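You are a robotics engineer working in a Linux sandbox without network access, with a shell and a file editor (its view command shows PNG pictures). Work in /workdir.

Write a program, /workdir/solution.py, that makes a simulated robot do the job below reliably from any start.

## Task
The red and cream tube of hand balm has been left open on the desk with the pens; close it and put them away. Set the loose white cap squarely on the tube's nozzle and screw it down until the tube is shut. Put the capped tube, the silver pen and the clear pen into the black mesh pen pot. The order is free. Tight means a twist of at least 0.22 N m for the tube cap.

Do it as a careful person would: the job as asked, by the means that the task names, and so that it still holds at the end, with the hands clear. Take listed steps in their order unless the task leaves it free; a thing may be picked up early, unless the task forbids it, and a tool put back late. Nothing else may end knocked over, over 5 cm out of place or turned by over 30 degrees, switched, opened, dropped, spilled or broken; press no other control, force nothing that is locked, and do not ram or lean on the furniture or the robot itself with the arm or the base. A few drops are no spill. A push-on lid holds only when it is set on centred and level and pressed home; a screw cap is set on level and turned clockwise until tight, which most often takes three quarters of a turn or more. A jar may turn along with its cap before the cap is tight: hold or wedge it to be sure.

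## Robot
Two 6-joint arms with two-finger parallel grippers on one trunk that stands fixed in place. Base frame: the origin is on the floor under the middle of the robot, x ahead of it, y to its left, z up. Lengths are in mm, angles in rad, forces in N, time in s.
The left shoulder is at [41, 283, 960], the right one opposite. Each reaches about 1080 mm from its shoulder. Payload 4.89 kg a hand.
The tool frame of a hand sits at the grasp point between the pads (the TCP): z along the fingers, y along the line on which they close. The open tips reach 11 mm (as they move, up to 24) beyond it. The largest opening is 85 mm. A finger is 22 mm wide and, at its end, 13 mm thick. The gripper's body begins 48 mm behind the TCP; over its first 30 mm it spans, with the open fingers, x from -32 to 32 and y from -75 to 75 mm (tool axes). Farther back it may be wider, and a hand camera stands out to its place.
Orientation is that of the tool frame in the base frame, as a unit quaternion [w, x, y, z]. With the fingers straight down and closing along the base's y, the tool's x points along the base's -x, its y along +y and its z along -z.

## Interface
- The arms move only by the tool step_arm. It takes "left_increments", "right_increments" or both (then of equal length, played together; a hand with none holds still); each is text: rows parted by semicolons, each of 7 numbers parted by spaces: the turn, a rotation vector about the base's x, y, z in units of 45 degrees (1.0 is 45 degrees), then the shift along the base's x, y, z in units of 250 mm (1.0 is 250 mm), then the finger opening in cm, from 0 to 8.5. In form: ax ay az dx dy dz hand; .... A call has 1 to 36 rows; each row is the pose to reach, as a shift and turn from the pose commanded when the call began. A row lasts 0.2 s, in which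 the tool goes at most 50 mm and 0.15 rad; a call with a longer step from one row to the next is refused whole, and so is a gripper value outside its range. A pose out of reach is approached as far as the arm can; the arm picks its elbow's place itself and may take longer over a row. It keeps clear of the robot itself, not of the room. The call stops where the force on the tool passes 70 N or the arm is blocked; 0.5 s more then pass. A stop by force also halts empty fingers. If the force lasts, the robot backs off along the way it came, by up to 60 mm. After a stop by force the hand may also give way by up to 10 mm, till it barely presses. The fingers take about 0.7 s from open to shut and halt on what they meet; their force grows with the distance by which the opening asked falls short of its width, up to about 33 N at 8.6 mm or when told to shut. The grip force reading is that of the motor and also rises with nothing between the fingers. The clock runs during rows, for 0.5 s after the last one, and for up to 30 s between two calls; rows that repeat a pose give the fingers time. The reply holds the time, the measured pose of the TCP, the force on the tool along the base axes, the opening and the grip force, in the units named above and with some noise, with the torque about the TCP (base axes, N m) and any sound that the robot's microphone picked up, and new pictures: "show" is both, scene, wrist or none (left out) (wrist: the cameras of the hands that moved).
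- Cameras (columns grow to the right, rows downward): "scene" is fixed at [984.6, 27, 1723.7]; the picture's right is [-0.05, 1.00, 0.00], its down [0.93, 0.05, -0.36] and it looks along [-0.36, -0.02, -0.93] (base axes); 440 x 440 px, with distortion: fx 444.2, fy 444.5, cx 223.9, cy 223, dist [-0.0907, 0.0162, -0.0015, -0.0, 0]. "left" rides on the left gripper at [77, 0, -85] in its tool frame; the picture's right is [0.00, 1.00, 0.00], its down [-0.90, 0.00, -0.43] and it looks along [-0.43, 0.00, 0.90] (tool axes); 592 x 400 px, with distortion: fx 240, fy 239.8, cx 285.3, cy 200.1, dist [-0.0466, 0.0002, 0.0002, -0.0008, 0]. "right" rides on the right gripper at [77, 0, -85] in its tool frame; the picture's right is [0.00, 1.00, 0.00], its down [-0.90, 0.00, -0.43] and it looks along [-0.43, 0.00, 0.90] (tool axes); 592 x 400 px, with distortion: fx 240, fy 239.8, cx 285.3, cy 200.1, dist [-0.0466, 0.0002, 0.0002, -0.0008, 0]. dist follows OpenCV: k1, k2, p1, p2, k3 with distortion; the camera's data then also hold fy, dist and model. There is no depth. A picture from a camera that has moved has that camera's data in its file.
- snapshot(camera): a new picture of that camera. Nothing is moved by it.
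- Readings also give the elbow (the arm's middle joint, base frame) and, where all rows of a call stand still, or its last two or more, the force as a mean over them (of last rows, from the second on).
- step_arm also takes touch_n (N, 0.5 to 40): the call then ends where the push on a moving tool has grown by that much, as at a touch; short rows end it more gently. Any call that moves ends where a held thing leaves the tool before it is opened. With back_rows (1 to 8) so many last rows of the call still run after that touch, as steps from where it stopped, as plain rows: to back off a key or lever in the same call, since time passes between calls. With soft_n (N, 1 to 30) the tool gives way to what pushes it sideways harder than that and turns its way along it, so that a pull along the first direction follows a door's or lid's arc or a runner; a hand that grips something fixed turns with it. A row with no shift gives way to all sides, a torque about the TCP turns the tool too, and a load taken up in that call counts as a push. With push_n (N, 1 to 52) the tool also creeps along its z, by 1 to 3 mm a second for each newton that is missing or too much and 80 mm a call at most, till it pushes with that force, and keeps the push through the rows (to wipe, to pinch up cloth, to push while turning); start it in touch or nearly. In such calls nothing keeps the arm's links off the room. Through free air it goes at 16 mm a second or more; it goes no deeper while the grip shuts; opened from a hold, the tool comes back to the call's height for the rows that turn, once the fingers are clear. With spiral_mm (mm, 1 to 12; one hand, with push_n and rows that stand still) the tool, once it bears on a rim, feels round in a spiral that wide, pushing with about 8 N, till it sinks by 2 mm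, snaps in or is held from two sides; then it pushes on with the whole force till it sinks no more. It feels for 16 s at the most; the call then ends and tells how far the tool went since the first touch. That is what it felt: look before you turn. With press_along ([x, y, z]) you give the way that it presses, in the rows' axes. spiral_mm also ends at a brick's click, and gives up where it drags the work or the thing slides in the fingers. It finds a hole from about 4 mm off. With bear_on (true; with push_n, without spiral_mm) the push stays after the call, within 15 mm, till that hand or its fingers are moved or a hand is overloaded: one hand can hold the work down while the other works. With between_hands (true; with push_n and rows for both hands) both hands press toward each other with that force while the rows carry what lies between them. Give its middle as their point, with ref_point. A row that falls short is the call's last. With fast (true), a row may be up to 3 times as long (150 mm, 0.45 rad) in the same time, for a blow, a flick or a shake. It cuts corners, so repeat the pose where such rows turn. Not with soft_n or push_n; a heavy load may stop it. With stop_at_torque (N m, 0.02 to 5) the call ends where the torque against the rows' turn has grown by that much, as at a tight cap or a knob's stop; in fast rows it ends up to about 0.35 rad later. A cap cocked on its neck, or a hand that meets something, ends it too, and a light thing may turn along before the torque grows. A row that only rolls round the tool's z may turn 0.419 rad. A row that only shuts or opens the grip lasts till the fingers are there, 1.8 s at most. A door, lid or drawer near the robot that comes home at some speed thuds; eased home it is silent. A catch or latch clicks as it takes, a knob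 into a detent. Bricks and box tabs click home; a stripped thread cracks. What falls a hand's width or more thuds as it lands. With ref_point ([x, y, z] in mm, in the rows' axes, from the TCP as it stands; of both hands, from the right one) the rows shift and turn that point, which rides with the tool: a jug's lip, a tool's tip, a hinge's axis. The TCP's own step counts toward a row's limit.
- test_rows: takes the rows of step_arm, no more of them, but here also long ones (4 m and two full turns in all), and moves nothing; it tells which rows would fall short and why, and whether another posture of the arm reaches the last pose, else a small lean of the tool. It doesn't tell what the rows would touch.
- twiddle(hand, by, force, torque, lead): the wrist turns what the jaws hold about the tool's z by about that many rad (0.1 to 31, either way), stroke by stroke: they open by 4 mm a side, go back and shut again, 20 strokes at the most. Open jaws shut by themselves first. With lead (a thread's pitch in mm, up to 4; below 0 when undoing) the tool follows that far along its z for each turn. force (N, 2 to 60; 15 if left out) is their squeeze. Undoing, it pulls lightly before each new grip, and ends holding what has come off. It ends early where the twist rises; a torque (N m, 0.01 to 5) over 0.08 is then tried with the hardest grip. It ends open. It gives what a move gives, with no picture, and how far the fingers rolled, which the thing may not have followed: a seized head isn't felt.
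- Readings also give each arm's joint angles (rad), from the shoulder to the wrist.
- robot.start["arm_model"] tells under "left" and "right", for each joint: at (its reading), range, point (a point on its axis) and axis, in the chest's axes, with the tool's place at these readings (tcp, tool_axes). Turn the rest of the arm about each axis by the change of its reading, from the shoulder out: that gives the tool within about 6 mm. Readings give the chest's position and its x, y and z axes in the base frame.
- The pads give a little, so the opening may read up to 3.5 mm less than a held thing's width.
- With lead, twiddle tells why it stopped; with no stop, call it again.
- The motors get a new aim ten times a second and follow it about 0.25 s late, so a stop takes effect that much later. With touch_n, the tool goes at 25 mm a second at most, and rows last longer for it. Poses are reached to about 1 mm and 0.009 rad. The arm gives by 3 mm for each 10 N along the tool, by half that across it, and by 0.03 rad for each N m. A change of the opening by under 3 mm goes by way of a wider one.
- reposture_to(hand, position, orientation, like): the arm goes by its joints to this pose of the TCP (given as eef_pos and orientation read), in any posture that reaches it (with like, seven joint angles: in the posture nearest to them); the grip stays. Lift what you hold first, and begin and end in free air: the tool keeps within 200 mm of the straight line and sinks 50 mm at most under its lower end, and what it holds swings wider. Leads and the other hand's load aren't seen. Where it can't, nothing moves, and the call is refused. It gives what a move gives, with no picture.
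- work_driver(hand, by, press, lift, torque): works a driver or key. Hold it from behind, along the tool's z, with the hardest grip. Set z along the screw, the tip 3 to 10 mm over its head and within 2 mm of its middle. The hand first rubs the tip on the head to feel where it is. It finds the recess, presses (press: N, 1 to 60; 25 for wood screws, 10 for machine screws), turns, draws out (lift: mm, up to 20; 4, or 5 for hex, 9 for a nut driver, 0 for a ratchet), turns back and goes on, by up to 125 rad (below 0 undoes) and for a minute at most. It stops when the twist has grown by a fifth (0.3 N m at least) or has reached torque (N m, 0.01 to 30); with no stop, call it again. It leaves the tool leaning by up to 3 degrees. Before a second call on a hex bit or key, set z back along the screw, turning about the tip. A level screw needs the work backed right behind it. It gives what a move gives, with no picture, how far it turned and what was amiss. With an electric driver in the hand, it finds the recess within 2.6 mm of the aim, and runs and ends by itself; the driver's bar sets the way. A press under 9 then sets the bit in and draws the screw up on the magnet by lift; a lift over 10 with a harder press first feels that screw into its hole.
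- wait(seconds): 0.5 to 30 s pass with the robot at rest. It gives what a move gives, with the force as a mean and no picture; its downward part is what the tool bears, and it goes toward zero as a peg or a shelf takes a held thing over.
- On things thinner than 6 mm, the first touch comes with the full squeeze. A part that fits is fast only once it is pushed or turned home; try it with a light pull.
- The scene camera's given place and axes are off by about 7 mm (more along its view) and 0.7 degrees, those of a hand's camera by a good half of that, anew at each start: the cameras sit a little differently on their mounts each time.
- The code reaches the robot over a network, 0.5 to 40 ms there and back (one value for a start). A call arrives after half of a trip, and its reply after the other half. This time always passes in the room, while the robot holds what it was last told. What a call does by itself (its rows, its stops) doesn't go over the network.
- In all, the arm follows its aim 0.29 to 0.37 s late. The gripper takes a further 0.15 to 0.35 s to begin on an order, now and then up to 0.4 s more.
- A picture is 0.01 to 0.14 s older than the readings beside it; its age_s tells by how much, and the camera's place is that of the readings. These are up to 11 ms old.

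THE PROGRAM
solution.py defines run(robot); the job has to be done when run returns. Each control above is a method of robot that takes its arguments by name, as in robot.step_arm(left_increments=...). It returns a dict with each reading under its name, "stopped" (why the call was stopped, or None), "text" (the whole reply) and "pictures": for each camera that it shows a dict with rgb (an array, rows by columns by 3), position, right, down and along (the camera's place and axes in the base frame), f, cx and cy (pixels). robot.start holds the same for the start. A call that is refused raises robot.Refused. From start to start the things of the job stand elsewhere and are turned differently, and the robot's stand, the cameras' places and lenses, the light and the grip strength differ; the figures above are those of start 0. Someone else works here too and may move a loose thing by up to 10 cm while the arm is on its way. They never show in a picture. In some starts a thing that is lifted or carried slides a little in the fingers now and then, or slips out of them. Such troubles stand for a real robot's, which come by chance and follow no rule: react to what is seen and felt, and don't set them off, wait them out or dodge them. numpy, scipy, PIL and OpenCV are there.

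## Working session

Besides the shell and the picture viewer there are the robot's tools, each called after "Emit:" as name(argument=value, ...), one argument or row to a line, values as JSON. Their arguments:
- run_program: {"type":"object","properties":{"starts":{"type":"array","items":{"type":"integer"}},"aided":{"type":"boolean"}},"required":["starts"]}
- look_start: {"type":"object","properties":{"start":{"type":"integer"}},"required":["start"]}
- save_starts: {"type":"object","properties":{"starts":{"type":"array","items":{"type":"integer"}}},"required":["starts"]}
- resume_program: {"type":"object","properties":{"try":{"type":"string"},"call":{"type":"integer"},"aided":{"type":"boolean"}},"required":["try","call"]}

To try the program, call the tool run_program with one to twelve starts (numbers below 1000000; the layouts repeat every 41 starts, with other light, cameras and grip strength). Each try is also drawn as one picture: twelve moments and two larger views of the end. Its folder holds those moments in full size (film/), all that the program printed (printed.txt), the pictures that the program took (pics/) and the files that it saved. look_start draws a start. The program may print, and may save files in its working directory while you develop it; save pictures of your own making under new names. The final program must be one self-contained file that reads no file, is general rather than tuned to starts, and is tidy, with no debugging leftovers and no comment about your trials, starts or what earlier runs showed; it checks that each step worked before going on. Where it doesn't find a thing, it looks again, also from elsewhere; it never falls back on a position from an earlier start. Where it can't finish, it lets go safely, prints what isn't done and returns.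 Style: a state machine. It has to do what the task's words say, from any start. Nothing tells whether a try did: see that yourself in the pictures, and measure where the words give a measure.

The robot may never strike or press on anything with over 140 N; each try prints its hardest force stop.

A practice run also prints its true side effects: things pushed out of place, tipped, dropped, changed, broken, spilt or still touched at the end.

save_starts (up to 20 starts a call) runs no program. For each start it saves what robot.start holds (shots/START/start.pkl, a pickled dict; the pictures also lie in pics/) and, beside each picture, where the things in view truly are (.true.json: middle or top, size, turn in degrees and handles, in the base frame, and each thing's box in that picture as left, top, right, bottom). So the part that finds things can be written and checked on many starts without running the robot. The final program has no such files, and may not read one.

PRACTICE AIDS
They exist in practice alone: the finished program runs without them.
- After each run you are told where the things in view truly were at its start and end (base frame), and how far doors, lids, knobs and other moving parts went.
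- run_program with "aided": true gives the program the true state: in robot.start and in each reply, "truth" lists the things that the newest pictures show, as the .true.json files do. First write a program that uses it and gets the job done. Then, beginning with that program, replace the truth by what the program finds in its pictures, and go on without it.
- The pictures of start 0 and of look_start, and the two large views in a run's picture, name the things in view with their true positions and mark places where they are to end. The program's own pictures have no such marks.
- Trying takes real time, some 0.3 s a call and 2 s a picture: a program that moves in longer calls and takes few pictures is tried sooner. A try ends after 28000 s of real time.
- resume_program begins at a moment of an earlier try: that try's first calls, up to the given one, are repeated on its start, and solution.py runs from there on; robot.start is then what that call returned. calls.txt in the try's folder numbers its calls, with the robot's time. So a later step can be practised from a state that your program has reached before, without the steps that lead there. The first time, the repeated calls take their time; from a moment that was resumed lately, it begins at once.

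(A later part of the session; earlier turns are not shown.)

```bash
cd /workdir; cat src/70_job.py
```

```text
# ---------------------------------------------------------------------------------------------------- the job

class Job:
    """The state machine. Each state is a method that does one step, checks it and returns the next state."""
    PATIENCE = 45               # so many setbacks are made good before the job is given up
    STUCK, HOPELESS = 3, 8      # after so much trouble at one place a thing is moved elsewhere, or left for later

    def __init__(self, robot):
        self.body = Body(robot)
        self.left, self.right = self.body.left, self.body.right
        self.room = self.planner = None
        self.surveyed = self.searched = False
        self.setbacks = self.searches = 0
        self.pot_place = None       # where the pot stood before the robot moved it
        self.pot_map = None         # how the scene camera last showed it
        self.fallen = None          # a pen or the shut tube that has just slipped out
        self.target = None          # the thing that is being worked on, as it lay on the desk
        self.plan = None            # what one state has planned for the next
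        self.troubles = []          # the targets of past setbacks and shifts

    def run(self):
        state = self.survey
        while state:
            log("STATE", state.__name__)  #DEV
            try:
                state = state()
            except Setback as setback:
                print(f"Setback: {setback}.")
                self.setbacks += 1
                self.troubles += [self.target] if self.target else []
                self.target = None
                state = self.recover if self.setbacks <= self.PATIENCE else self.give_up

    def trouble_at(self, thing):
        return sum(past.kind == thing.kind and flat_distance(past.p, thing.p) < 25 for past in self.troubles)

    # ------------------------------------------------------------------------------------------ looking

    def survey(self):
        """Place the furniture, and calibrate all three cameras on the desk's grain."""
        body = self.body
        self.room = body.room = Room(find_desk([body.view("scene")], DESK_HEIGHT))
        self.planner = Planner(body)
        self.send_home()
        views, middle = [], self.room.origin * [1, 0, 1] + 150 * X
        for arm, side in ((self.left, 1), (self.right, -1)):
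            for tilt, lean, roll, back in ((15, 0, 0, 0), (25, 0, 70, 0), (25, 0, -70, 0), (35, 20, 0, 0), (5, -10, 20, 110)):
                axes = turn(X, -lean * side) @ turn(Y, -tilt) @ DOWN @ turn(Z, roll * side)
                eye = middle + [-back, 60 * side, 0] - 320 * axes @ unit([-0.16, 0, 1])
                arm.go(Pose(eye - axes @ CAMERA, axes))
                views.append(body.view(arm.name))
            arm.go(arm.home)
        body.mounts["left"], body.mounts["right"], height, misfit = calibrate(views, [0] * 5 + [1] * 5, middle, DESK_HEIGHT)
        if misfit > 0.6:
            raise Setback("the hand cameras don't agree on the desk")
        scene = body.view("scene")
        body.mounts["scene"] = align_scene(scene, views[::2], np.r_[middle[:2], height])
        self.room.origin = find_desk([scene] + views[::5], height)
        self.surveyed = True
        log("calibrated", body.mounts, self.room.origin, misfit)  #DEV
        return self.look

    def send_home(self):
        for arm in sorted((self.left, self.right), key=lambda arm: -arm.pose.p[2]):
            if not arm.load:
                arm.go(arm.home)

    def view_from(self, stance):
        self.clear_for(stance.arm)
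        stance.arm.go(stance.pose)
        return self.body.view(stance.arm.name)

    def overviews(self, scene):
        """Pictures of the desk, each with the square it covers: the scene camera's, then the hands' from all over."""
        room = self.room
        yield scene, room.origin + [200, 40, 0], 480
        for x, y in ((120, -280), (290, -100), (120, 0), (290, 120), (120, 210), (170, 380)):
            place = room.origin + [x, y, 0]
            for stance in itertools.islice(self.planner.lookouts(place, 340), 1):
                yield self.view_from(stance), place, 220

    def look(self, everywhere=False):
        """Find the pot and what is still on the desk."""
        room, pot = self.room, None
        self.send_home()
        self.target, room.things, scene = None, [], self.body.view("scene")
        for view, centre, half in self.overviews(scene):
            pot = pot or self.find_pot(view, centre, half)
            if pot:
                self.check_catch(scene)
                view.hide([room.pot_hull()])
                room.things += spot_things(view, room, centre, half)
                if not room.missing() and not everywhere:
                    break
        log("seen", room.pot, *room.things, room.missing())  #DEV
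        if not pot:
            raise Setback("the pot is not to be seen")
        return self.choose

    def find_pot(self, view, centre, half):
        pot = spot_pot(view, self.room, centre, half, 2.5)
        if pot:
            known = self.room.pot
            if not known or flat_distance(pot.p, known.p) > 20 and self.astray(pot):    # someone else has moved it
                self.pot_place = pot.p
            self.room.update(known, pot)
        return pot

    def check_catch(self, scene):
        """Count a thing that has slipped out as put away if it is seen to have fallen into the pot."""
        before, self.pot_map = self.pot_map, Map(scene, self.room.pot.at(70.0), 56, 2.0)
        if self.fallen and shows_more(before, self.pot_map):
            log("caught", self.fallen)  #DEV
            self.room.stowed.append(self.planner.in_pot(self.fallen, bearing(self.fallen.axis), 15, 0))
        self.fallen = None

    def astray(self, pot):
        return flat_distance(pot.p, self.pot_place) > POT_PLAY + 6

    def search(self):
        """Go over the whole desk before the end. If something isn't done, give it a fresh start."""
        self.searches += 1
        if self.undone() and self.searches < 3:
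            self.troubles, self.room.phantoms = [], []
        state = self.look(everywhere=True)
        self.searched = True
        return state

    def choose(self):
        """Decide on the next step from what is on the desk: the tube, then the pens, but what gives trouble last."""
        room, steps = self.room, []
        for tube in room.find("tube"):
            if self.trouble_at(tube) < self.HOPELESS:
                steps += [(tube, self.reach_tube)] if tube.capped else [(c, self.inspect_cap) for c in room.find("cap")]
        pens = sorted(room.find("pen"), key=lambda pen: pen.p[0] - 400 * min(pen.score, 0.3))
        steps += [(pen, self.inspect_pen) for pen in pens]
        steps = [step for step in steps if self.trouble_at(step[0]) < self.HOPELESS]
        things, attempt = [thing for thing, _ in steps], self.trouble_at(room.pot)
        if self.astray(room.pot) and attempt < self.HOPELESS and not any(map(self.trouble_at, things)):
            self.plan = self.planner.nudging(self.pot_place, (10, 30), things, attempt)
            if self.plan:
                self.target = room.pot
                return self.nudge_pot
        if steps:
            self.target, state = min(steps, key=lambda step: self.trouble_at(step[0]) // self.STUCK)
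            self.searched = False
            return state
        return self.finish if self.searched and (self.searches > 2 or not self.undone()) else self.search

    def not_there(self, rough):
        self.room.phantoms.append(rough)
        return Setback(f"a close look shows no {rough.kind} where one seemed to be")

    def inspect_cap(self):
        """Look at the cap from close by, and again from a side if need be, to learn which way up it is."""
        room, planner, rough = self.room, self.planner, self.target
        cap, way, views, sights = rough, -Z, [], []
        for _ in range(3):
            fresh = (stance for stance in planner.lookouts(cap.p, 170, [cap.p], way)
                     if all(angle_between(cap.p - stance.pose.apply(CAMERA), sight) > 25 for sight in sights))
            for stance in itertools.islice(fresh, 1):
                views.append(self.view_from(stance))
                sights.append(cap.p - views[-1].pose.p)
            cap = fit_cap(cap, views) if views else cap
            faced = face_cap(cap, views)
            log("cap", cap, faced, face_cap.debug[-2:], truth(self.body))  #DEV
            if cap.score < 0.55:
                raise self.not_there(rough)
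            if faced and (len(views) > 1 or angle_between(sights[0], -Z) < 20):
                break
            way = (np.copysign(1, cap.axis[0]) * cap.axis if cap.lies else X) - Z
        self.target = cap = faced or cap
        room.update(rough, cap)
        if cap.upright and planner.cap_grasps(cap) and self.trouble_at(cap) < self.STUCK:
            return self.reach_tube
        self.plan = not cap.upright and planner.shifting(cap, planner.cap_in_reach, self.trouble_at(cap), righting=True)
        return self.shift if self.plan else self.prepare_shift(cap, planner.cap_in_reach)

    def reach_tube(self):
        self.target = tube = self.room.find("tube")[0]
        if self.planner.tube_in_reach(tube) and self.trouble_at(tube) < self.STUCK:
            return self.take_tube
        return self.prepare_shift(tube, self.planner.tube_in_reach)

    def inspect_pen(self):
        """Look at the pen from close by, to learn where its ends are and which of them is the tip."""
        room, planner, rough = self.room, self.planner, self.target
        if not planner.pen_in_view(rough):
            return self.prepare_shift(rough, planner.pen_in_view)
        for stance in itertools.islice(planner.pen_lookouts(rough), 0, 9, 4):
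            pen = measure_pen(rough, self.view_from(stance))
            log("pen", pen, measure_pen.debug[1] if pen else None)  #DEV
            if pen:
                room.update(rough, pen)
                self.target, self.plan = pen, self.trouble_at(pen) < self.STUCK and planner.pen_grasp(pen)
                return self.take_pen if self.plan else self.prepare_shift(pen, planner.pen_in_reach)
        raise self.not_there(rough)

    def look_again(self, thing, arm):
        """The thing as the hand's camera shows it from over the grasp."""
        view = self.body.view(arm.name)
        seen = fit_pen_line(thing, view, 5.0) if thing.kind == "pen" else fit_on_desk(thing, [view])
        log("again", thing, seen)  #DEV
        if seen.score < (0.4 if thing.kind == "cap" else 0.6):      # the hand's shadow can hide half of the cap
            raise Setback(f"the {thing.kind} is no longer where it was")
        self.room.update(thing, seen)
        return seen

    # ------------------------------------------------------------------------------------------ handling

    def clear_for(self, arm):
        if not arm.other.load:
            arm.other.go(arm.other.home)

    def pick(self, stance, thing):
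        """Come down on a planned grasp, feel for the desk, grip, lift and check the grip."""
        arm, room = stance.arm, self.room
        self.clear_for(arm)
        arm.grip = stance.opening
        arm.go(stance.pose.shifted(HOVER * Z))
        seen = self.look_again(thing, arm)
        if not thing.lies:
            pose = stance.pose.shifted(seen.p - thing.p)
        else:
            pose = seen.pose @ thing.pose.inverse() @ stance.pose
        arm.slide(pose.shifted(26 * Z))
        arm.settle(pose.shifted(26 * Z))
        if arm.feel(-20 * Z, 4.0, step=5.0):
            raise Setback(f"the fingers met something over the {thing.kind}")
        arm.feel(-11 * Z, 3.0, step=1.2)
        log("touch", arm.pose.p - pose.p)  #DEV
        if arm.pose.p[2] > pose.p[2] + 4.5:
            raise Setback(f"the fingers met something beside the {thing.kind}")
        low, high = WIDTH[thing.kind]
        growth = (tip_reach((low + high) / 2) - tip_reach(stance.opening)) * -pose.z[2]
        arm.settle(Pose(np.r_[pose.p[:2], arm.pose.p[2] + growth + 0.6], pose.R), 0.4)
        arm.clasp(stance.load.moved(pose @ stance.load.pose), (low, high))
        arm.rest = arm.pose
        room.take(seen)
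        arm.slide(arm.pose.shifted(HOVER * Z), 10.0)
        arm.check_grip()

    def set_down(self, stance):
        """Lower the load onto the desk until it touches, let it go and lift the hand off."""
        arm = stance.arm
        arm.go(stance.pose.shifted(HOVER * Z))
        arm.check_grip()
        arm.slide(stance.pose.shifted(14 * Z), 10.0)
        arm.feel(-20 * Z, 3.0, step=1.5)
        arm.slide(arm.pose.shifted(0.8 * Z))
        thing = arm.held
        arm.release(stance.opening)
        arm.slide(arm.pose.shifted(HOVER * Z), 12.0)
        self.room.update(None, thing)

    def prepare_shift(self, thing, wanted):
        """Plan to move the thing until it is as wanted or at least nearer, or else what keeps the hands from it."""
        planner = self.planner

        def better(moved):
            return self.trouble_at(moved) < 2 and wanted(moved)

        def nearer(moved):
            return moved.p[0] < thing.p[0] - 30 and any(planner.loose_grasps(moved))

        for target, test in itertools.chain([(thing, better), (thing, nearer)], planner.blockers(thing)):
            self.plan = self.trouble_at(target) < self.HOPELESS and planner.shifting(target, test, self.trouble_at(target))
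            if self.plan:
                self.target = target
                return self.shift
        if flat_distance(thing.p, self.room.pot.p) < 250:
            self.plan = planner.nudging(self.pot_place, (POT_PLAY, 70, 100), [thing], self.trouble_at(thing), away=thing)
        if not self.plan:
            self.troubles += [thing] * self.HOPELESS
            raise Setback(f"the {thing.kind} can't be reached")
        return self.nudge_pot

    def shift(self):
        """Move or turn a thing so that it can be taken in the way that its next step needs."""
        up, down = self.plan
        log("shift", up.arm.name, up.pose, down.pose)  #DEV
        self.pick(up, self.target)
        self.set_down(down)
        self.troubles.append(self.target)
        return self.look

    def nudge_pot(self):
        """Pinch the pot's rim and move the pot out of the way of a grasp, or back to its place."""
        stance, shift = self.plan
        arm = stance.arm
        log("nudge", arm.name, stance.pose, shift)  #DEV
        self.clear_for(arm)
        arm.grip = stance.opening
        arm.go(stance.pose.shifted(HOVER * Z))
        if self.pot_has_moved() or arm.feel(-HOVER * Z, 3.0, step=4.0):
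            raise Setback("the fingers did not get over the pot's rim")
        arm.fingers(0.0)
        log("pinch", arm.opening)  #DEV
        arm.slide(arm.pose.shifted(3 * Z), 2.0)
        arm.slide(arm.pose.shifted(shift), 5.0)
        arm.feel(-4 * Z, 2.0, step=1.0)
        arm.fingers(stance.opening)
        arm.slide(arm.pose.shifted(HOVER * Z), 10.0)
        self.room.update(self.room.pot, self.room.pot.moved(self.room.pot.pose.shifted(shift)))
        self.troubles.append(self.target)
        return self.look

    # ------------------------------------------------------------------------------------------ the tube

    def take_tube(self):
        left = self.left
        self.pick(self.planner.tube_grasp(self.target), self.target)
        if not left.load.capped:
            return self.take_cap
        self.plan = next(self.planner.stations(left.load), None)
        if not self.plan:
            raise Setback("there is no room to hold the tube up")
        left.go(self.plan[0].pose)
        return self.meet

    def take_cap(self):
        self.target = cap = self.room.find("cap")[0]
        plan = self.planner.capping(cap, self.left.load)
        if not plan:
            raise Setback("there is no room to bring the cap and the tube together")
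        wait, stance, *self.plan = plan
        log("capping", wait.pose, stance.pose, self.plan[0].pose, self.plan[1])  #DEV
        self.left.go(wait.pose)
        self.pick(stance, cap)
        return self.meet

    def meet(self):
        """Hold the tube up under the right hand, and measure from two sides how it sits in the fingers."""
        left, right, (station, over) = self.left, self.right, self.plan
        right.go(over)
        left.go(station.pose)
        right.slide(self.planner.over_nozzle(left.held, left.pose, SIDE_LOOK, sideways=True))
        side = self.body.view("right")
        side.hide(balls=right.held.balls() if right.load else ())
        self.measure_tube([self.body.view("left"), side])
        return self.set_cap if right.load else self.screw

    def measure_tube(self, views):
        self.left.check_grip()
        tube = fit_outline(self.left.held, views, self.left.pose.R, [5, 1, 4, 2, 6, 2], aloft=True)
        log("tube in hand", self.left.load, self.left.pose.inverse() @ tube.pose, tube.score)  #DEV
        if tube.score < 0.4:
            raise Setback("the tube doesn't sit right in the fingers")
        self.left.hold(tube)

    def cap_over_nozzle(self, height, aside=(0, 0)):
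        """The right hand's pose that has the cap square on the tube's axis, with its rim at this place on it."""
        tube, cap = self.left.held, self.right.load
        level = self.planner.over_nozzle(tube, self.left.pose, height) @ cap.pose
        return Pose(tube.pose.apply([*aside, height + CAP_HEIGHT / 2]), frame(tube.axis, level.R[:, 0])) @ cap.pose.inverse()

    def set_cap(self):
        """Set the cap on the nozzle. It is on when it is felt to rest on the thread, below the nozzle's top."""
        left, right = self.left, self.right
        right.slide(self.cap_over_nozzle(NOZZLE_TOP + 25))
        right.slide(self.cap_over_nozzle(NOZZLE_TOP + 10), 8.0)
        right.check_grip()
        cap = fit_outline(right.held, [self.body.view("left"), self.body.view("right")], right.pose.R,
                          [4, 0.1, 4, 0.3, 1, 0], aloft=True)
        log("cap in hand", right.load, right.pose.inverse() @ cap.pose, cap.score)  #DEV
        if cap.score < 0.3:
            raise Setback("the cap doesn't sit right in the fingers")
        right.hold(cap)
        for aside in ((0, 0), (0, 2.2), (0, -2.2), (2.2, 0), (-2.2, 0), (0, 4), (0, -4)):
            right.settle(self.cap_over_nozzle(NOZZLE_TOP + 3, aside))
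            log("pre", rim_height(right.held, left.held), truth(self.body))  #DEV
            touched = right.feel(-10 * left.held.axis, 3.0, step=0.8)
            log("set", touched, rim_height(right.held, left.held), truth(self.body), self.body.readings["right_wrist_force"])  #DEV
            if touched and rim_height(right.held, left.held) < (NOZZLE_TOP + CAP_SET_ON) / 2 + 0.3:
                return self.screw
            right.slide(right.pose.shifted(9 * left.held.axis))
        raise Setback("the cap would not go onto the nozzle")

    def turn_cap(self, torque, enough):
        """Turn the cap clockwise, stroke by stroke, up to this torque or until the fingers slip. They end open."""
        self.right.load, self.right.grip = None, 36.0
        for _ in range(3):
            stopped = self.body.call("twiddle", hand="right", by=7.0, force=15, torque=torque, lead=3.2)["stopped"] or ""
            log("twiddle", stopped, self.body.readings.get("fingers rolled"), self.body.readings.get("strokes"), self.left.opening, truth(self.body))  #DEV
            self.left.check_grip()
            slipped_at = re.search(r"about ([\d.]+) N m", stopped)
            if "torque asked" in stopped or slipped_at and float(slipped_at[1]) >= enough:
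                return
        raise Setback("the cap did not get tight")

    def around_cap(self, height, sideways=False):
        """Bring the open right fingers down beside the cap, to this far over its rim."""
        self.right.settle(self.planner.over_nozzle(self.left.held, self.left.pose, CAP_SHUT + height, sideways))

    def screw(self):
        """Run the cap down the thread until it is snug, and see that it has gone all the way."""
        left, right = self.left, self.right
        if not right.load:
            right.fingers(40.0)
            self.around_cap(25)
            self.around_cap(3)
        self.body.view("left")  #DEV
        left.load.capped = True
        self.turn_cap(SNUG, SNUG / 2)
        self.around_cap(8)
        views = [self.body.view("left"), self.body.view("right")]
        self.measure_tube(views)
        rim = measure_rim(left.held, views, aloft=True)
        if not rim:
            raise Setback("the cap is not on the tube")
        return self.regrip if rim < CAP_SHUT + 1.2 else self.unscrew

    def unscrew(self):
        """Take off a cap that has stuck half way, so that it can be set on anew."""
        left, right = self.left, self.right
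        self.around_cap(5)
        self.body.call("twiddle", hand="right", by=-9.0, force=25, lead=-3.2)
        log("unscrew", self.body.reply["text"][:300], truth(self.body))  #DEV
        if right.opening < 2 * CAP_RADIUS + 3:
            right.grip, left.load.capped = 0.0, False
            right.hold(replace(cap_on(left.held), pose=Pose(right.pose.apply([0, 0, tip_reach(2 * CAP_RADIUS) - 5]), left.held.pose.R)))
            right.slide(right.pose.shifted(20 * left.held.axis), 5.0)
        raise Setback("the cap has stuck before the tube was shut")

    def take_over(self, sideways=False):
        """The right hand takes the tube by its cap, and the left one opens."""
        left, right = self.left, self.right
        self.around_cap(5, sideways)
        right.clasp(left.held, WIDTH["cap"])
        right.rest = Pose(right.load.under() + 85 * Z, frame(tilted(0, 50), Z))
        left.release(OPENING["tube"])

    def regrip(self):
        """Give the tube a quarter turn in the left hand: held by its flat sides, it can't turn along with the cap."""
        left, right, tube = self.left, self.right, self.left.held
        self.take_over(sideways=True)
        right.settle(self.planner.over_nozzle(self.planner.flat_gripped(tube, left.pose), left.pose, CAP_SHUT + 5))
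        right.check_grip()
        left.clasp(right.held, WIDTH["flat"])
        return self.tighten

    def tighten(self):
        """Turn the cap tight, then pass the tube to the right hand."""
        left = self.left
        self.body.view("left")  #DEV
        self.turn_cap(TIGHT + 0.09, TIGHT + 0.02)
        self.take_over()
        left.slide(left.pose.shifted(-WITHDRAW * left.pose.z))
        left.go(left.home)
        return self.stow

    # ------------------------------------------------------------------------------------------ the pot

    def take_pen(self):
        log("take", self.plan.arm.name, self.plan.pose)  #DEV
        self.pick(self.plan, self.target)
        return self.stow

    def stow(self):
        """Lower what the hand holds into the pot and let it go there."""
        room, arm, blocked = self.room, self.left if self.left.load else self.right, []
        for _ in range(4):
            plan = self.planner.stowing(arm, arm.load, blocked)
            if not plan:
                raise Setback("the pot can't be reached")
            stance, entry = plan
            log("stow", arm.name, stance.pose, entry)  #DEV
            arm.go(stance.pose.shifted(entry * Z), room.stowed)
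            arm.check_grip()
            if self.pot_has_moved():
                continue
            if not arm.feel(-(entry - 15) * Z, 3.0, step=5.0):
                arm.feel(-15 * Z, 3.0, step=1.5)
            log("lowered", arm.pose.p - stance.pose.p)  #DEV
            if arm.pose.p[2] < stance.pose.p[2] + 35:
                room.stowed.append(arm.held)
                arm.release(stance.opening)
                arm.slide(arm.pose.shifted(70 * Z), 12.0)
                return self.look
            blocked.append(arm.held.axis * [1, 1, 0])
            arm.slide(stance.pose.shifted(entry * Z))
        raise Setback("something is in the way in the pot")

    def pot_has_moved(self):
        room, views = self.room, [self.body.view(camera) for camera in ("scene", "left", "right")]
        for view, arm in itertools.product(views, (self.left, self.right)):
            view.hide(balls=arm.held.balls() if arm.load else ())
        before, pot = room.pot, fit_on_desk(room.pot, views)
        log("pot", room.pot, pot, [round(fit_on_desk(room.pot, [v]).score, 2) for v in views])  #DEV
        if pot.score < 0.4 or flat_distance(pot.p, before.p) > 4:
            if not any(self.find_pot(view, before.p, 180) for view in views):
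                raise Setback("the pot is no longer where it was")
        return flat_distance(room.pot.p, before.p) > 4

    # ------------------------------------------------------------------------------------------ the end

    def recover(self):
        if not self.surveyed:
            return self.survey
        self.empty_hands()
        return self.look

    def empty_hands(self):
        """Back the hands off, put down what they still hold, and send them home."""
        self.body.call("wait", seconds=1.0)
        for arm in (self.right, self.left):
            if not arm.holds:
                if arm.load and (arm.load.capped or arm.load.kind == "pen"):
                    self.fallen = arm.held
                arm.release(max(arm.grip, min(arm.opening + 14, 85), 24))
            self.back_off(arm)
        for last_resort, arm in itertools.product((False, True), (self.right, self.left)):
            stance = arm.load and self.planner.laying(arm)
            if stance:
                self.set_down(stance)
            elif arm.load and last_resort:
                arm.feel((self.room.desk - arm.pose.p[2]) * Z, 3.0, step=4.0)
                arm.release(OPENING[arm.load.kind])
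                self.back_off(arm)
            if not arm.load and (last_resort or arm.route(arm.stance(), arm.home)):
                arm.go(arm.home)

    @staticmethod
    def back_off(arm):
        """Lift a hand off whatever it is at."""
        def gap(stance):
            return min(stance.gap(beside=arm.other.stance().balls()), arm.MARGIN)

        if gap(arm.stance()) < arm.MARGIN:
            best = max((arm.stance().shifted(way) for way in (HOVER * Z, 110 * Z, -HOVER * arm.pose.z)), key=gap)
            arm.play(arm.line(arm.pose, best.pose, 10.0), touch_n=15)

    def undone(self):
        if not self.surveyed:
            return ["the desk could not be surveyed"]
        room, stowed = self.room, [thing.kind for thing in self.room.stowed]
        faults = {"the tube is not shut": not any(thing.capped for thing in room.things + room.stowed),
                  "the tube is not in the pot": room.find("tube") or "tube" not in stowed,
                  "not both pens are in the pot": room.find("pen") or stowed.count("pen") < 2,
                  "the pot is not back in its place": room.pot and self.astray(room.pot)}
        return [fault for fault, applies in faults.items() if applies]

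    def finish(self):
        self.send_home()
        for stance in itertools.islice(self.planner.lookouts(self.room.pot.p + 80 * Z, 220), 0, 1):  #DEV
            stance.arm.go(stance.pose); self.body.view(stance.arm.name); stance.arm.go(stance.arm.home)  #DEV
        self.report()

    def give_up(self):
        """Let go safely, as far as that can be done."""
        for _ in range(3 * self.surveyed):
            with contextlib.suppress(Setback):
                self.empty_hands()
        self.report()

    def report(self):
        undone = self.undone()
        print(f"Not done: {'; '.join(undone)}." if undone else "Done: the shut tube and both pens are in the pot.")


def run(robot):
    Job(robot).run()
```

```bash
cd /workdir; cat src/00_head.py src/10_view.py src/30_room.py
```

```text
"""Cap the hand balm tube, then put it and both pens into the mesh pen pot.

The scene camera finds the things; the hand cameras, calibrated on the desk's grain, measure them from close by.
Every move is checked against a model of the arms and of the room before it is played. A state machine picks the
next step from what is seen, so a thing that was moved or has slipped is simply found and taken again.
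Lengths are in mm and angles in degrees; joint angles and rotation vectors are in rad.
"""
import contextlib
import functools
import itertools
import re
from dataclasses import dataclass, replace

import cv2
import numpy as np
from scipy import ndimage
from scipy.optimize import least_squares
from scipy.spatial.distance import cdist
from scipy.spatial.transform import Rotation

X, Y, Z = np.eye(3)
DOWN = np.diag([-1.0, 1.0, -1.0])           # fingers straight down, hand camera on the robot's side

# The things of the job.
COUNT = {"tube": 1, "cap": 1, "pen": 2}
CAP_RADIUS, CAP_HEIGHT = 12.0, 15.0
POT_RADIUS, POT_HEIGHT, POT_FLOOR = 40.0, 98.0, 3.0
PEN_RADIUS, PEN_LENGTH = 4.5, 153.0
TUBE_SLOPE = 7.7                            # a lying tube rests on its seam and its shoulder
TUBE_TAIL, TUBE_SHOULDER = -43.0, 42.5      # along the tube's axis, from the middle of its body
TUBE_BANDS = (-32.3, -15.5, 15.0)           # red to cream, cream to red, red to cream
TUBE_LINE = 42.0                            # a dark line under the shoulder
NOZZLE_FOOT, NOZZLE_TOP, NOZZLE_RADIUS = 46.0, 53.7, 5.2
CAP_SET_ON, CAP_SHUT = 49.6, 46.2           # the cap's rim when it rests on the thread, and when it is shut
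SNUG, TIGHT = 0.1, 0.22                     # N m
DESK_HEIGHT = 750.0                         # a first guess; the survey measures it


class Setback(Exception):
    """A step did not go as planned; the state machine recovers and looks again."""


# ---------------------------------------------------------------------------------------------------- geometry

def unit(v):
    return np.asarray(v, float) / np.linalg.norm(v, axis=-1, keepdims=True)


def cross(a, b):
    return np.array([a[1] * b[2] - a[2] * b[1], a[2] * b[0] - a[0] * b[2], a[0] * b[1] - a[1] * b[0]])


def turn(axis, degrees):
    return Rotation.from_rotvec(unit(axis) * np.radians(degrees)).as_matrix()


def rotvec(R):
    return Rotation.from_matrix(R).as_rotvec()


def turned(a, b):
    """The angle between two orientations, in rad."""
    return np.arccos(np.clip(((a * b).sum() - 1) / 2, -1, 1))


def frame(z, x):
    """The axes, as columns, with this z and an x as near as possible to the given one."""
    z = unit(z)
    x = unit(x - z * (x @ z))
    return np.column_stack([x, cross(z, x), z])


def heading(degrees):
    return np.array([np.cos(np.radians(degrees)), np.sin(np.radians(degrees)), 0.0])


def bearing(v):
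    return np.degrees(np.arctan2(v[1], v[0]))


def angle_between(a, b):
    return np.degrees(np.arccos(np.clip(unit(a) @ unit(b), -1, 1)))


def flat_distance(a, b):
    return np.linalg.norm((np.asarray(a) - b)[..., :2], axis=-1)


def grid(origin, u, v, us, vs):
    """Points origin + a u + b v, with a along the rows and b along the columns."""
    return origin + np.multiply.outer(us, u)[:, None] + np.multiply.outer(vs, v)[None]


def circle(centre, axes, radius, count):
    a = np.linspace(0, 2 * np.pi, count, endpoint=False)
    return centre + radius * (np.outer(np.cos(a), axes[:, 0]) + np.outer(np.sin(a), axes[:, 1]))


@dataclass(eq=False)
class Pose:
    p: np.ndarray
    R: np.ndarray

    def __matmul__(self, other):
        return Pose(self.p + self.R @ other.p, self.R @ other.R)

    def inverse(self):
        return Pose(-self.R.T @ self.p, self.R.T)

    def apply(self, points):
        return self.p + np.asarray(points, float) @ self.R.T

    def shifted(self, by):
        return Pose(self.p + by, self.R)

    def nudged(self, x):
        """Shifted by x[:3] along its own axes and turned by x[3:] (degrees) about them."""
        return self @ Pose(np.array(x[:3], float), Rotation.from_rotvec(np.radians(x[3:])).as_matrix())

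    @property
    def z(self):
        return self.R[:, 2]


# ---------------------------------------------------------------------------------------------------- pictures

class View:
    """A picture with its camera's pose, put right by the mount error (shift and turn in the camera's axes)."""
    FAR = 5000.0

    def __init__(self, picture, mount=np.zeros(6)):
        axes = frame(np.array(picture["along"], float), np.array(picture["right"], float))
        self.given = Pose(np.array(picture["position"], float), axes)
        self.pose = self.given.nudged(mount)
        self.K = np.array([[picture["f"], 0, picture["cx"]], [0, picture.get("fy", picture["f"]), picture["cy"]],
                           [0, 0, 1]], float)
        self.dist = np.array(picture.get("dist", np.zeros(5)), float)
        rgb = np.asarray(picture["rgb"], np.float32)
        self.rgb = rgb * (45.0 / np.median(rgb[..., 1])) ** 0.5
        self.cover = np.full(rgb.shape[:2], 2 * self.FAR, np.float32)       # the depth of what blocks the view

    def hide(self, solids=(), balls=()):
        """Mark what is covered by convex solids, given by their corners, and by spheres."""
        discs = [circle(ball[:3], frame(ball[:3] - self.pose.p, self.pose.R[:, 0]), ball[3], 12) for ball in balls]
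        for corners in [*solids, *discs]:
            depth = self.depth(corners).min()
            if depth > 10:
                hull = cv2.convexHull(np.int32(np.round(self.project(corners))))
                self.cover = np.minimum(self.cover, cv2.fillConvexPoly(self.cover.copy(), hull, depth))

    def depth(self, points):
        return (points - self.pose.p) @ self.pose.z

    def project(self, points):
        q = (np.asarray(points, float) - self.pose.p) @ self.pose.R
        depth = np.maximum(q[..., 2], 1e-3)
        x, y = np.clip(q[..., 0] / depth, -1.9, 1.9), np.clip(q[..., 1] / depth, -1.9, 1.9)
        k1, k2, p1, p2, k3 = self.dist
        r = np.minimum(x * x + y * y, 3.6)
        gain = 1 + r * (k1 + r * (k2 + r * k3))
        u = x * gain + 2 * p1 * x * y + p2 * (r + 2 * x * x)
        v = y * gain + p1 * (r + 2 * y * y) + 2 * p2 * x * y
        return np.stack([self.K[0, 0] * u + self.K[0, 2], self.K[1, 1] * v + self.K[1, 2]], -1)

    def rays(self, pixels):
        """Directions in the camera's own axes."""
        flat = cv2.undistortPoints(np.asarray(pixels, float).reshape(-1, 1, 2), self.K, self.dist).reshape(-1, 2)
        return np.column_stack([flat, np.ones(len(flat))])

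    def colours(self, pixels, depth=FAR):
        """The colours at a 2-D array of pixels, and where the view is free down to that depth."""
        u, v = pixels[..., 0].astype(np.float32), pixels[..., 1].astype(np.float32)
        seen = cv2.remap(self.cover, u, v, cv2.INTER_NEAREST, borderValue=0) > depth
        return cv2.remap(self.rgb, u, v, cv2.INTER_LINEAR, borderMode=cv2.BORDER_REPLICATE), seen

    def sample(self, points):
        return self.colours(self.project(points))


def log_colours(rgb):
    return np.moveaxis(np.log(rgb + 8.0), -1, 0)


def lightness(rgb):
    """High on white and cream, low on wood, red and black."""
    _, g, b = log_colours(rgb)
    return (g + b) / 2


def greyness(rgb):
    """Near 0 on white, grey and black, well under 0 on wood."""
    r, _, b = log_colours(rgb)
    return b - r


def crimson(rgb):
    """High on the tube's red, near 0 on wood and on grey."""
    r, g, b = log_colours(rgb)
    return r + b - 2 * g


def meet_plane(pose, rays, height):
    d = rays @ pose.R.T
    return pose.p + d * ((height - pose.p[2]) / d[:, 2])[:, None]


def grain(view, points, scale):
    """The desk's fine texture at these points as an 8-bit picture, and where it is well inside the view."""
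    rgb, seen = view.sample(points)
    level = cv2.GaussianBlur(np.log(rgb.sum(-1) + 20), (0, 0), scale)
    detail = level - cv2.GaussianBlur(level, (0, 0), 7)
    detail /= np.sqrt(cv2.GaussianBlur(detail ** 2, (0, 0), 10)) + 0.02
    return np.clip(128 + 60 * detail, 0, 255).astype(np.uint8), ndimage.binary_erosion(seen, iterations=12)


def match_grain(a, b, points, scale=1.2):
    """Rays of views a and b that meet at the same spots of the desk; points is a grid on its surface."""
    (first, inside_a), (second, inside_b) = grain(a, points, scale), grain(b, points, scale)
    inside = (inside_a & inside_b).astype(np.uint8)
    corners = cv2.goodFeaturesToTrack(first, 250, 0.02, 9, mask=inside, blockSize=9)
    if corners is None:
        return np.zeros((0, 3)), np.zeros((0, 3))
    there, found, _ = cv2.calcOpticalFlowPyrLK(first, second, corners, None, winSize=(25, 25), maxLevel=2)
    back, _, _ = cv2.calcOpticalFlowPyrLK(second, first, there, None, winSize=(25, 25), maxLevel=2)
    good = (found.ravel() == 1) & (np.linalg.norm(back - corners, axis=-1).ravel() < 0.4)
    if not good.any():
        return np.zeros((0, 3)), np.zeros((0, 3))
    du, dv = points[0, 1] - points[0, 0], points[1, 0] - points[0, 0]
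    spots = [points[0, 0] + np.outer(c[good, 0, 0], du) + np.outer(c[good, 0, 1], dv) for c in (corners, there)]
    return a.rays(a.project(spots[0])), b.rays(b.project(spots[1]))


def calibrate(views, hands, centre, height):
    """The mount errors of the hand cameras and the desk's height that make all views agree on the desk's grain.

    hands[i] is 0 or 1 and tells which camera took views[i]. Returns the two mounts, the height and the misfit.
    """
    x = np.r_[np.zeros(12), height]
    spread = np.r_[np.tile([4, 4, 4, 0.4, 0.4, 0.4], 2), 30]
    for softness in (1.5, 0.5, 0.35):
        points = grid(np.r_[centre[:2], x[12]], X, Y, np.arange(-170, 190.0), np.arange(-260, 260.0))
        pairs = [(i, j, *match_grain(views[i], views[j], points))
                 for i, j in itertools.combinations(range(len(views)), 2)
                 if hands[i] == hands[j] or j - i == hands.count(0)]

        def misfit(x):
            poses = [v.given.nudged(x[6 * h:6 * h + 6]) for v, h in zip(views, hands)]
            gaps = [(meet_plane(poses[i], a, x[12]) - meet_plane(poses[j], b, x[12]))[:, :2].ravel()
                    for i, j, a, b in pairs]
            return np.concatenate(gaps + [0.5 * (x - np.r_[np.zeros(12), height]) / spread])

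        fit = least_squares(misfit, x, loss="cauchy", f_scale=softness, x_scale=spread, max_nfev=25)
        x = fit.x
        for view, hand in zip(views, hands):
            view.pose = view.given.nudged(x[6 * hand:6 * hand + 6])
    return x[:6], x[6:12], x[12], np.median(np.abs(fit.fun))


def align_scene(scene, views, centre):
    """The scene camera's mount error, from the desk's grain as the calibrated hand views show it."""
    mount, spread = np.zeros(6), np.array([7, 7, 12, 0.7, 0.7, 0.7])
    points = grid(centre, X, Y, np.arange(-190, 220.0, 1.6), np.arange(-330, 330.0, 1.6))
    for softness in (3.0, 1.0, 0.7):
        pairs = [(view, *match_grain(scene, view, points, scale=1.6)) for view in views]
        rays = np.vstack([a for _, a, _ in pairs])
        spots = np.vstack([meet_plane(view.pose, b, centre[2]) for view, _, b in pairs])

        def misfit(x):
            return np.r_[(meet_plane(scene.given.nudged(x), rays, centre[2]) - spots)[:, :2].ravel(), x / spread]

        mount = least_squares(misfit, mount, loss="cauchy", f_scale=softness, x_scale=spread, max_nfev=25).x
        scene.pose = scene.given.nudged(mount)
    return mount


# ---------------------------------------------------------------------------------------------------- the room

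@dataclass(eq=False)
class Thing:
    """A thing of the job. The z of its pose runs to the nozzle, the pen's button, the cap's top or the pot's rim."""
    kind: str
    pose: Pose
    level: float = 0.0          # the height of what it lies on, or last lay on
    length: float = 0.0         # pens only
    capped: bool = False        # the tube only
    score: float = 0.0          # how well the picture matched

    @property
    def p(self):
        return self.pose.p

    @property
    def axis(self):
        return self.pose.z

    @property
    def lies(self):
        return abs(self.axis[2]) < 0.5

    @property
    def upright(self):
        return self.axis[2] > 0.5

    def at(self, along):
        return self.p + np.multiply.outer(along, self.axis)

    def under(self, along=0.0):
        return np.r_[self.at(along)[:2], self.level]

    def moved(self, pose):
        return replace(self, pose=pose)

    def balls(self):
        """Spheres (x, y, z, radius) that cover the thing."""
        if self.kind == "pen":
            return spheres(self.at(np.linspace(-0.5, 0.5, 21) * self.length), PEN_RADIUS + 1)
        if self.kind == "cap":
            return spheres(self.at([0.0]), CAP_RADIUS + 2)
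        if self.kind == "pot":
            wall = [circle(self.at(h), self.pose.R, POT_RADIUS - 6, 16) for h in np.linspace(8, POT_HEIGHT - 6, 7)]
            return spheres(np.vstack(wall), 8.0)
        along = np.linspace(TUBE_TAIL + 3, TUBE_SHOULDER + 6, 10)
        width, depth = tube_section(along)
        radius = np.maximum(depth, 4)
        side = np.outer(width - radius, self.pose.R[:, 0])
        return np.vstack([spheres(self.at(along) + k * side, radius) for k in (-1, 0, 1)])


def spheres(centres, radius):
    return np.column_stack([centres, np.broadcast_to(radius, len(centres))])


def tube_section(along):
    """Half the width and half the thickness of the tube's body at this place on its axis."""
    ends = [TUBE_TAIL, TUBE_SHOULDER]
    return np.interp(along, ends, [18.0, 11.5]), np.interp(along, ends, [1.0, 11.5])


def lying(kind, place, yaw, level, **details):
    """A thing that lies on this level with its axis toward this bearing."""
    height = {"pen": PEN_RADIUS, "tube": 6.3, "cap": CAP_RADIUS}[kind]
    slope = np.radians(TUBE_SLOPE if kind == "tube" else 0)
    axes = frame(heading(yaw) * np.cos(slope) + Z * np.sin(slope), heading(yaw + 90))
    return Thing(kind, Pose(np.r_[place[:2], level + height], axes), level, **details)


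def cap_on(tube):
    """The cap as it sits on the shut tube."""
    return Thing("cap", tube.pose.shifted((CAP_SHUT + CAP_HEIGHT / 2) * tube.axis), tube.level)


def rim_height(cap, tube):
    """Where the cap's rim is on the tube's axis."""
    return (cap.at(-CAP_HEIGHT / 2) - tube.p) @ tube.axis


def standing(kind, place, level):
    return Thing(kind, Pose(np.r_[place[:2], level + {"cap": CAP_HEIGHT / 2, "pot": 0}[kind]], np.eye(3)), level)


class Room:
    """The furniture, placed by the desk's origin (on its front edge), and the things last seen on the desk."""

    # Boxes: middle (x, y), yaw, size (x, y), bottom and top, all from the desk's origin.
    FURNITURE = np.array([
        [400, 0, 0, 800, 1800, -60, 0],         # desk top
        [152, -403, 32, 326, 216, 0, 20],       # closed laptop
        [155, 583, 43, 286, 384, 0, 22],        # open laptop
        [385, -179, -10, 180, 200, 0, 3],       # mouse pad
        [382, -160, 15, 115, 70, 0, 40],        # mouse
        [455, 12, 0, 120, 190, 0, 50],          # audio interface
        [351, 220, 0, 82, 82, 0, 8],            # note pad
        [440, 315, 0, 130, 270, 0, 15],         # hub and cables
        [330, 435, 0, 116, 100, 0, 15],         # plugs
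        [271, 694, 43, 90, 380, 0, 260],        # the open laptop's screen
        [600, 0, 0, 376, 1800, 60, 155],        # shelf
        [600, 0, 0, 290, 1800, 0, 520],         # monitor
        [399, -376, -22, 230, 180, 110, 520],   # loudspeaker
    ], float)
    FLAT = slice(1, 7)          # what hides the wood, and so tells where the desk is
    BEDS = [1, 3]               # what a thing can be picked up from

    def __init__(self, origin):
        self.origin = np.array(origin, float)
        self.things = []            # on the desk
        self.stowed = []            # in the pot
        self.phantoms = []          # seen from afar, but not from close by
        self.pot = None

    @property
    def desk(self):
        return self.origin[2]

    def update(self, old, new):
        """Put a thing on the desk in the place of another; either may be None. The pot takes along what is in it."""
        if (old or new).kind != "pot":
            self.things = [thing for thing in self.things if thing is not old] + ([new] if new else [])
        elif new:
            self.stowed = [thing.moved(thing.pose.shifted(new.p - self.pot.p)) for thing in self.stowed]
            self.pot = new

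    def take(self, thing):
        """A hand has this thing; so it is not in the pot, if it was thought to be."""
        self.update(thing, None)
        self.phantoms = []
        alike = [other for other in self.stowed if other.kind == thing.kind]
        if len(alike) >= COUNT[thing.kind]:
            self.stowed = [other for other in self.stowed if other is not alike[-1]]

    @contextlib.contextmanager
    def supposing(self, old, new):
        before = self.things, self.stowed, self.pot
        self.update(old, new)
        try:
            yield
        finally:
            self.things, self.stowed, self.pot = before

    def find(self, kind):
        return [thing for thing in self.things if thing.kind == kind]

    def missing(self):
        """The kinds of things that are not all accounted for."""
        kinds = [thing.kind for thing in self.things + self.stowed]
        kinds += ["cap"] * any(thing.capped for thing in self.things + self.stowed)
        return [kind for kind, count in COUNT.items() if kinds.count(kind) < count]

    def pot_hull(self):
        """Corners of a solid that covers the pot and whatever may stick out of it."""
        rings = [(0, POT_RADIUS), (POT_HEIGHT, POT_RADIUS + 2)]
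        rings += [(PEN_LENGTH + 8, POT_RADIUS + 25)] * any(thing.kind == "pen" for thing in self.stowed)
        return np.vstack([circle(self.pot.at(height), np.eye(3), radius, 16) for height, radius in rings])

    @staticmethod
    def box_distances(points, boxes):
        """Signed distances from points, given from the desk's origin, to each of the boxes (last axis)."""
        x, y, yaw, size_x, size_y, bottom, top = boxes.T
        dx, dy, z = points[..., :1] - x, points[..., 1:2] - y, points[..., 2:3]
        c, s = np.cos(np.radians(yaw)), np.sin(np.radians(yaw))
        gaps = np.stack([np.abs(c * dx + s * dy) - size_x / 2, np.abs(c * dy - s * dx) - size_y / 2,
                         np.maximum(bottom - z, z - top)])
        return np.linalg.norm(np.maximum(gaps, 0), axis=0) + np.minimum(gaps.max(0), 0)

    def from_clutter(self, points, but=()):
        """How far these places on the desk are from the clutter that stands on it."""
        local = (np.asarray(points, float) - self.origin) * [1, 1, 0] + Z
        return self.box_distances(local, np.delete(self.FURNITURE, [0, *but], 0)).min(-1)

    def level(self, points):
        """The height on which a thing lies at these places: that of the desk, or of flat clutter."""
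        local, beds = (np.asarray(points, float) - self.origin) * [1, 1, 0] + Z, self.FURNITURE[self.BEDS]
        return self.desk + ((self.box_distances(local, beds) < 0) * beds[:, 6]).max(-1)

    def from_edge(self, points):
        return np.asarray(points)[..., 0] - self.origin[0]

    def pot_distance(self, points, height=POT_HEIGHT):
        side, top = flat_distance(points, self.pot.p) - POT_RADIUS - 1, points[..., 2] - self.desk - height
        return np.hypot(np.maximum(side, 0), np.maximum(top, 0)) + np.minimum(np.maximum(side, top), 0)

    def clearance(self, balls, but=(), others=np.zeros((0, 4))):
        """The least gap from these spheres to the furniture, to the things (except `but`) and to other spheres."""
        points, radii = balls[:, :3], balls[:, 3]
        gaps = self.box_distances(points - self.origin, self.FURNITURE).min(-1)
        if self.pot and self.pot not in but:
            gaps = np.minimum(gaps, self.pot_distance(points))
        others = np.vstack([others] + [thing.balls() for thing in self.things + self.stowed if thing not in but])
        reach = others[:, 3:] + radii.max() + 30
        near = others[((others[:, :3] > points.min(0) - reach) & (others[:, :3] < points.max(0) + reach)).all(1)]
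        if len(near):
            gaps = np.minimum(gaps, (cdist(points, near[:, :3]) - near[:, 3]).min(1))
        return (gaps - radii).min()
```

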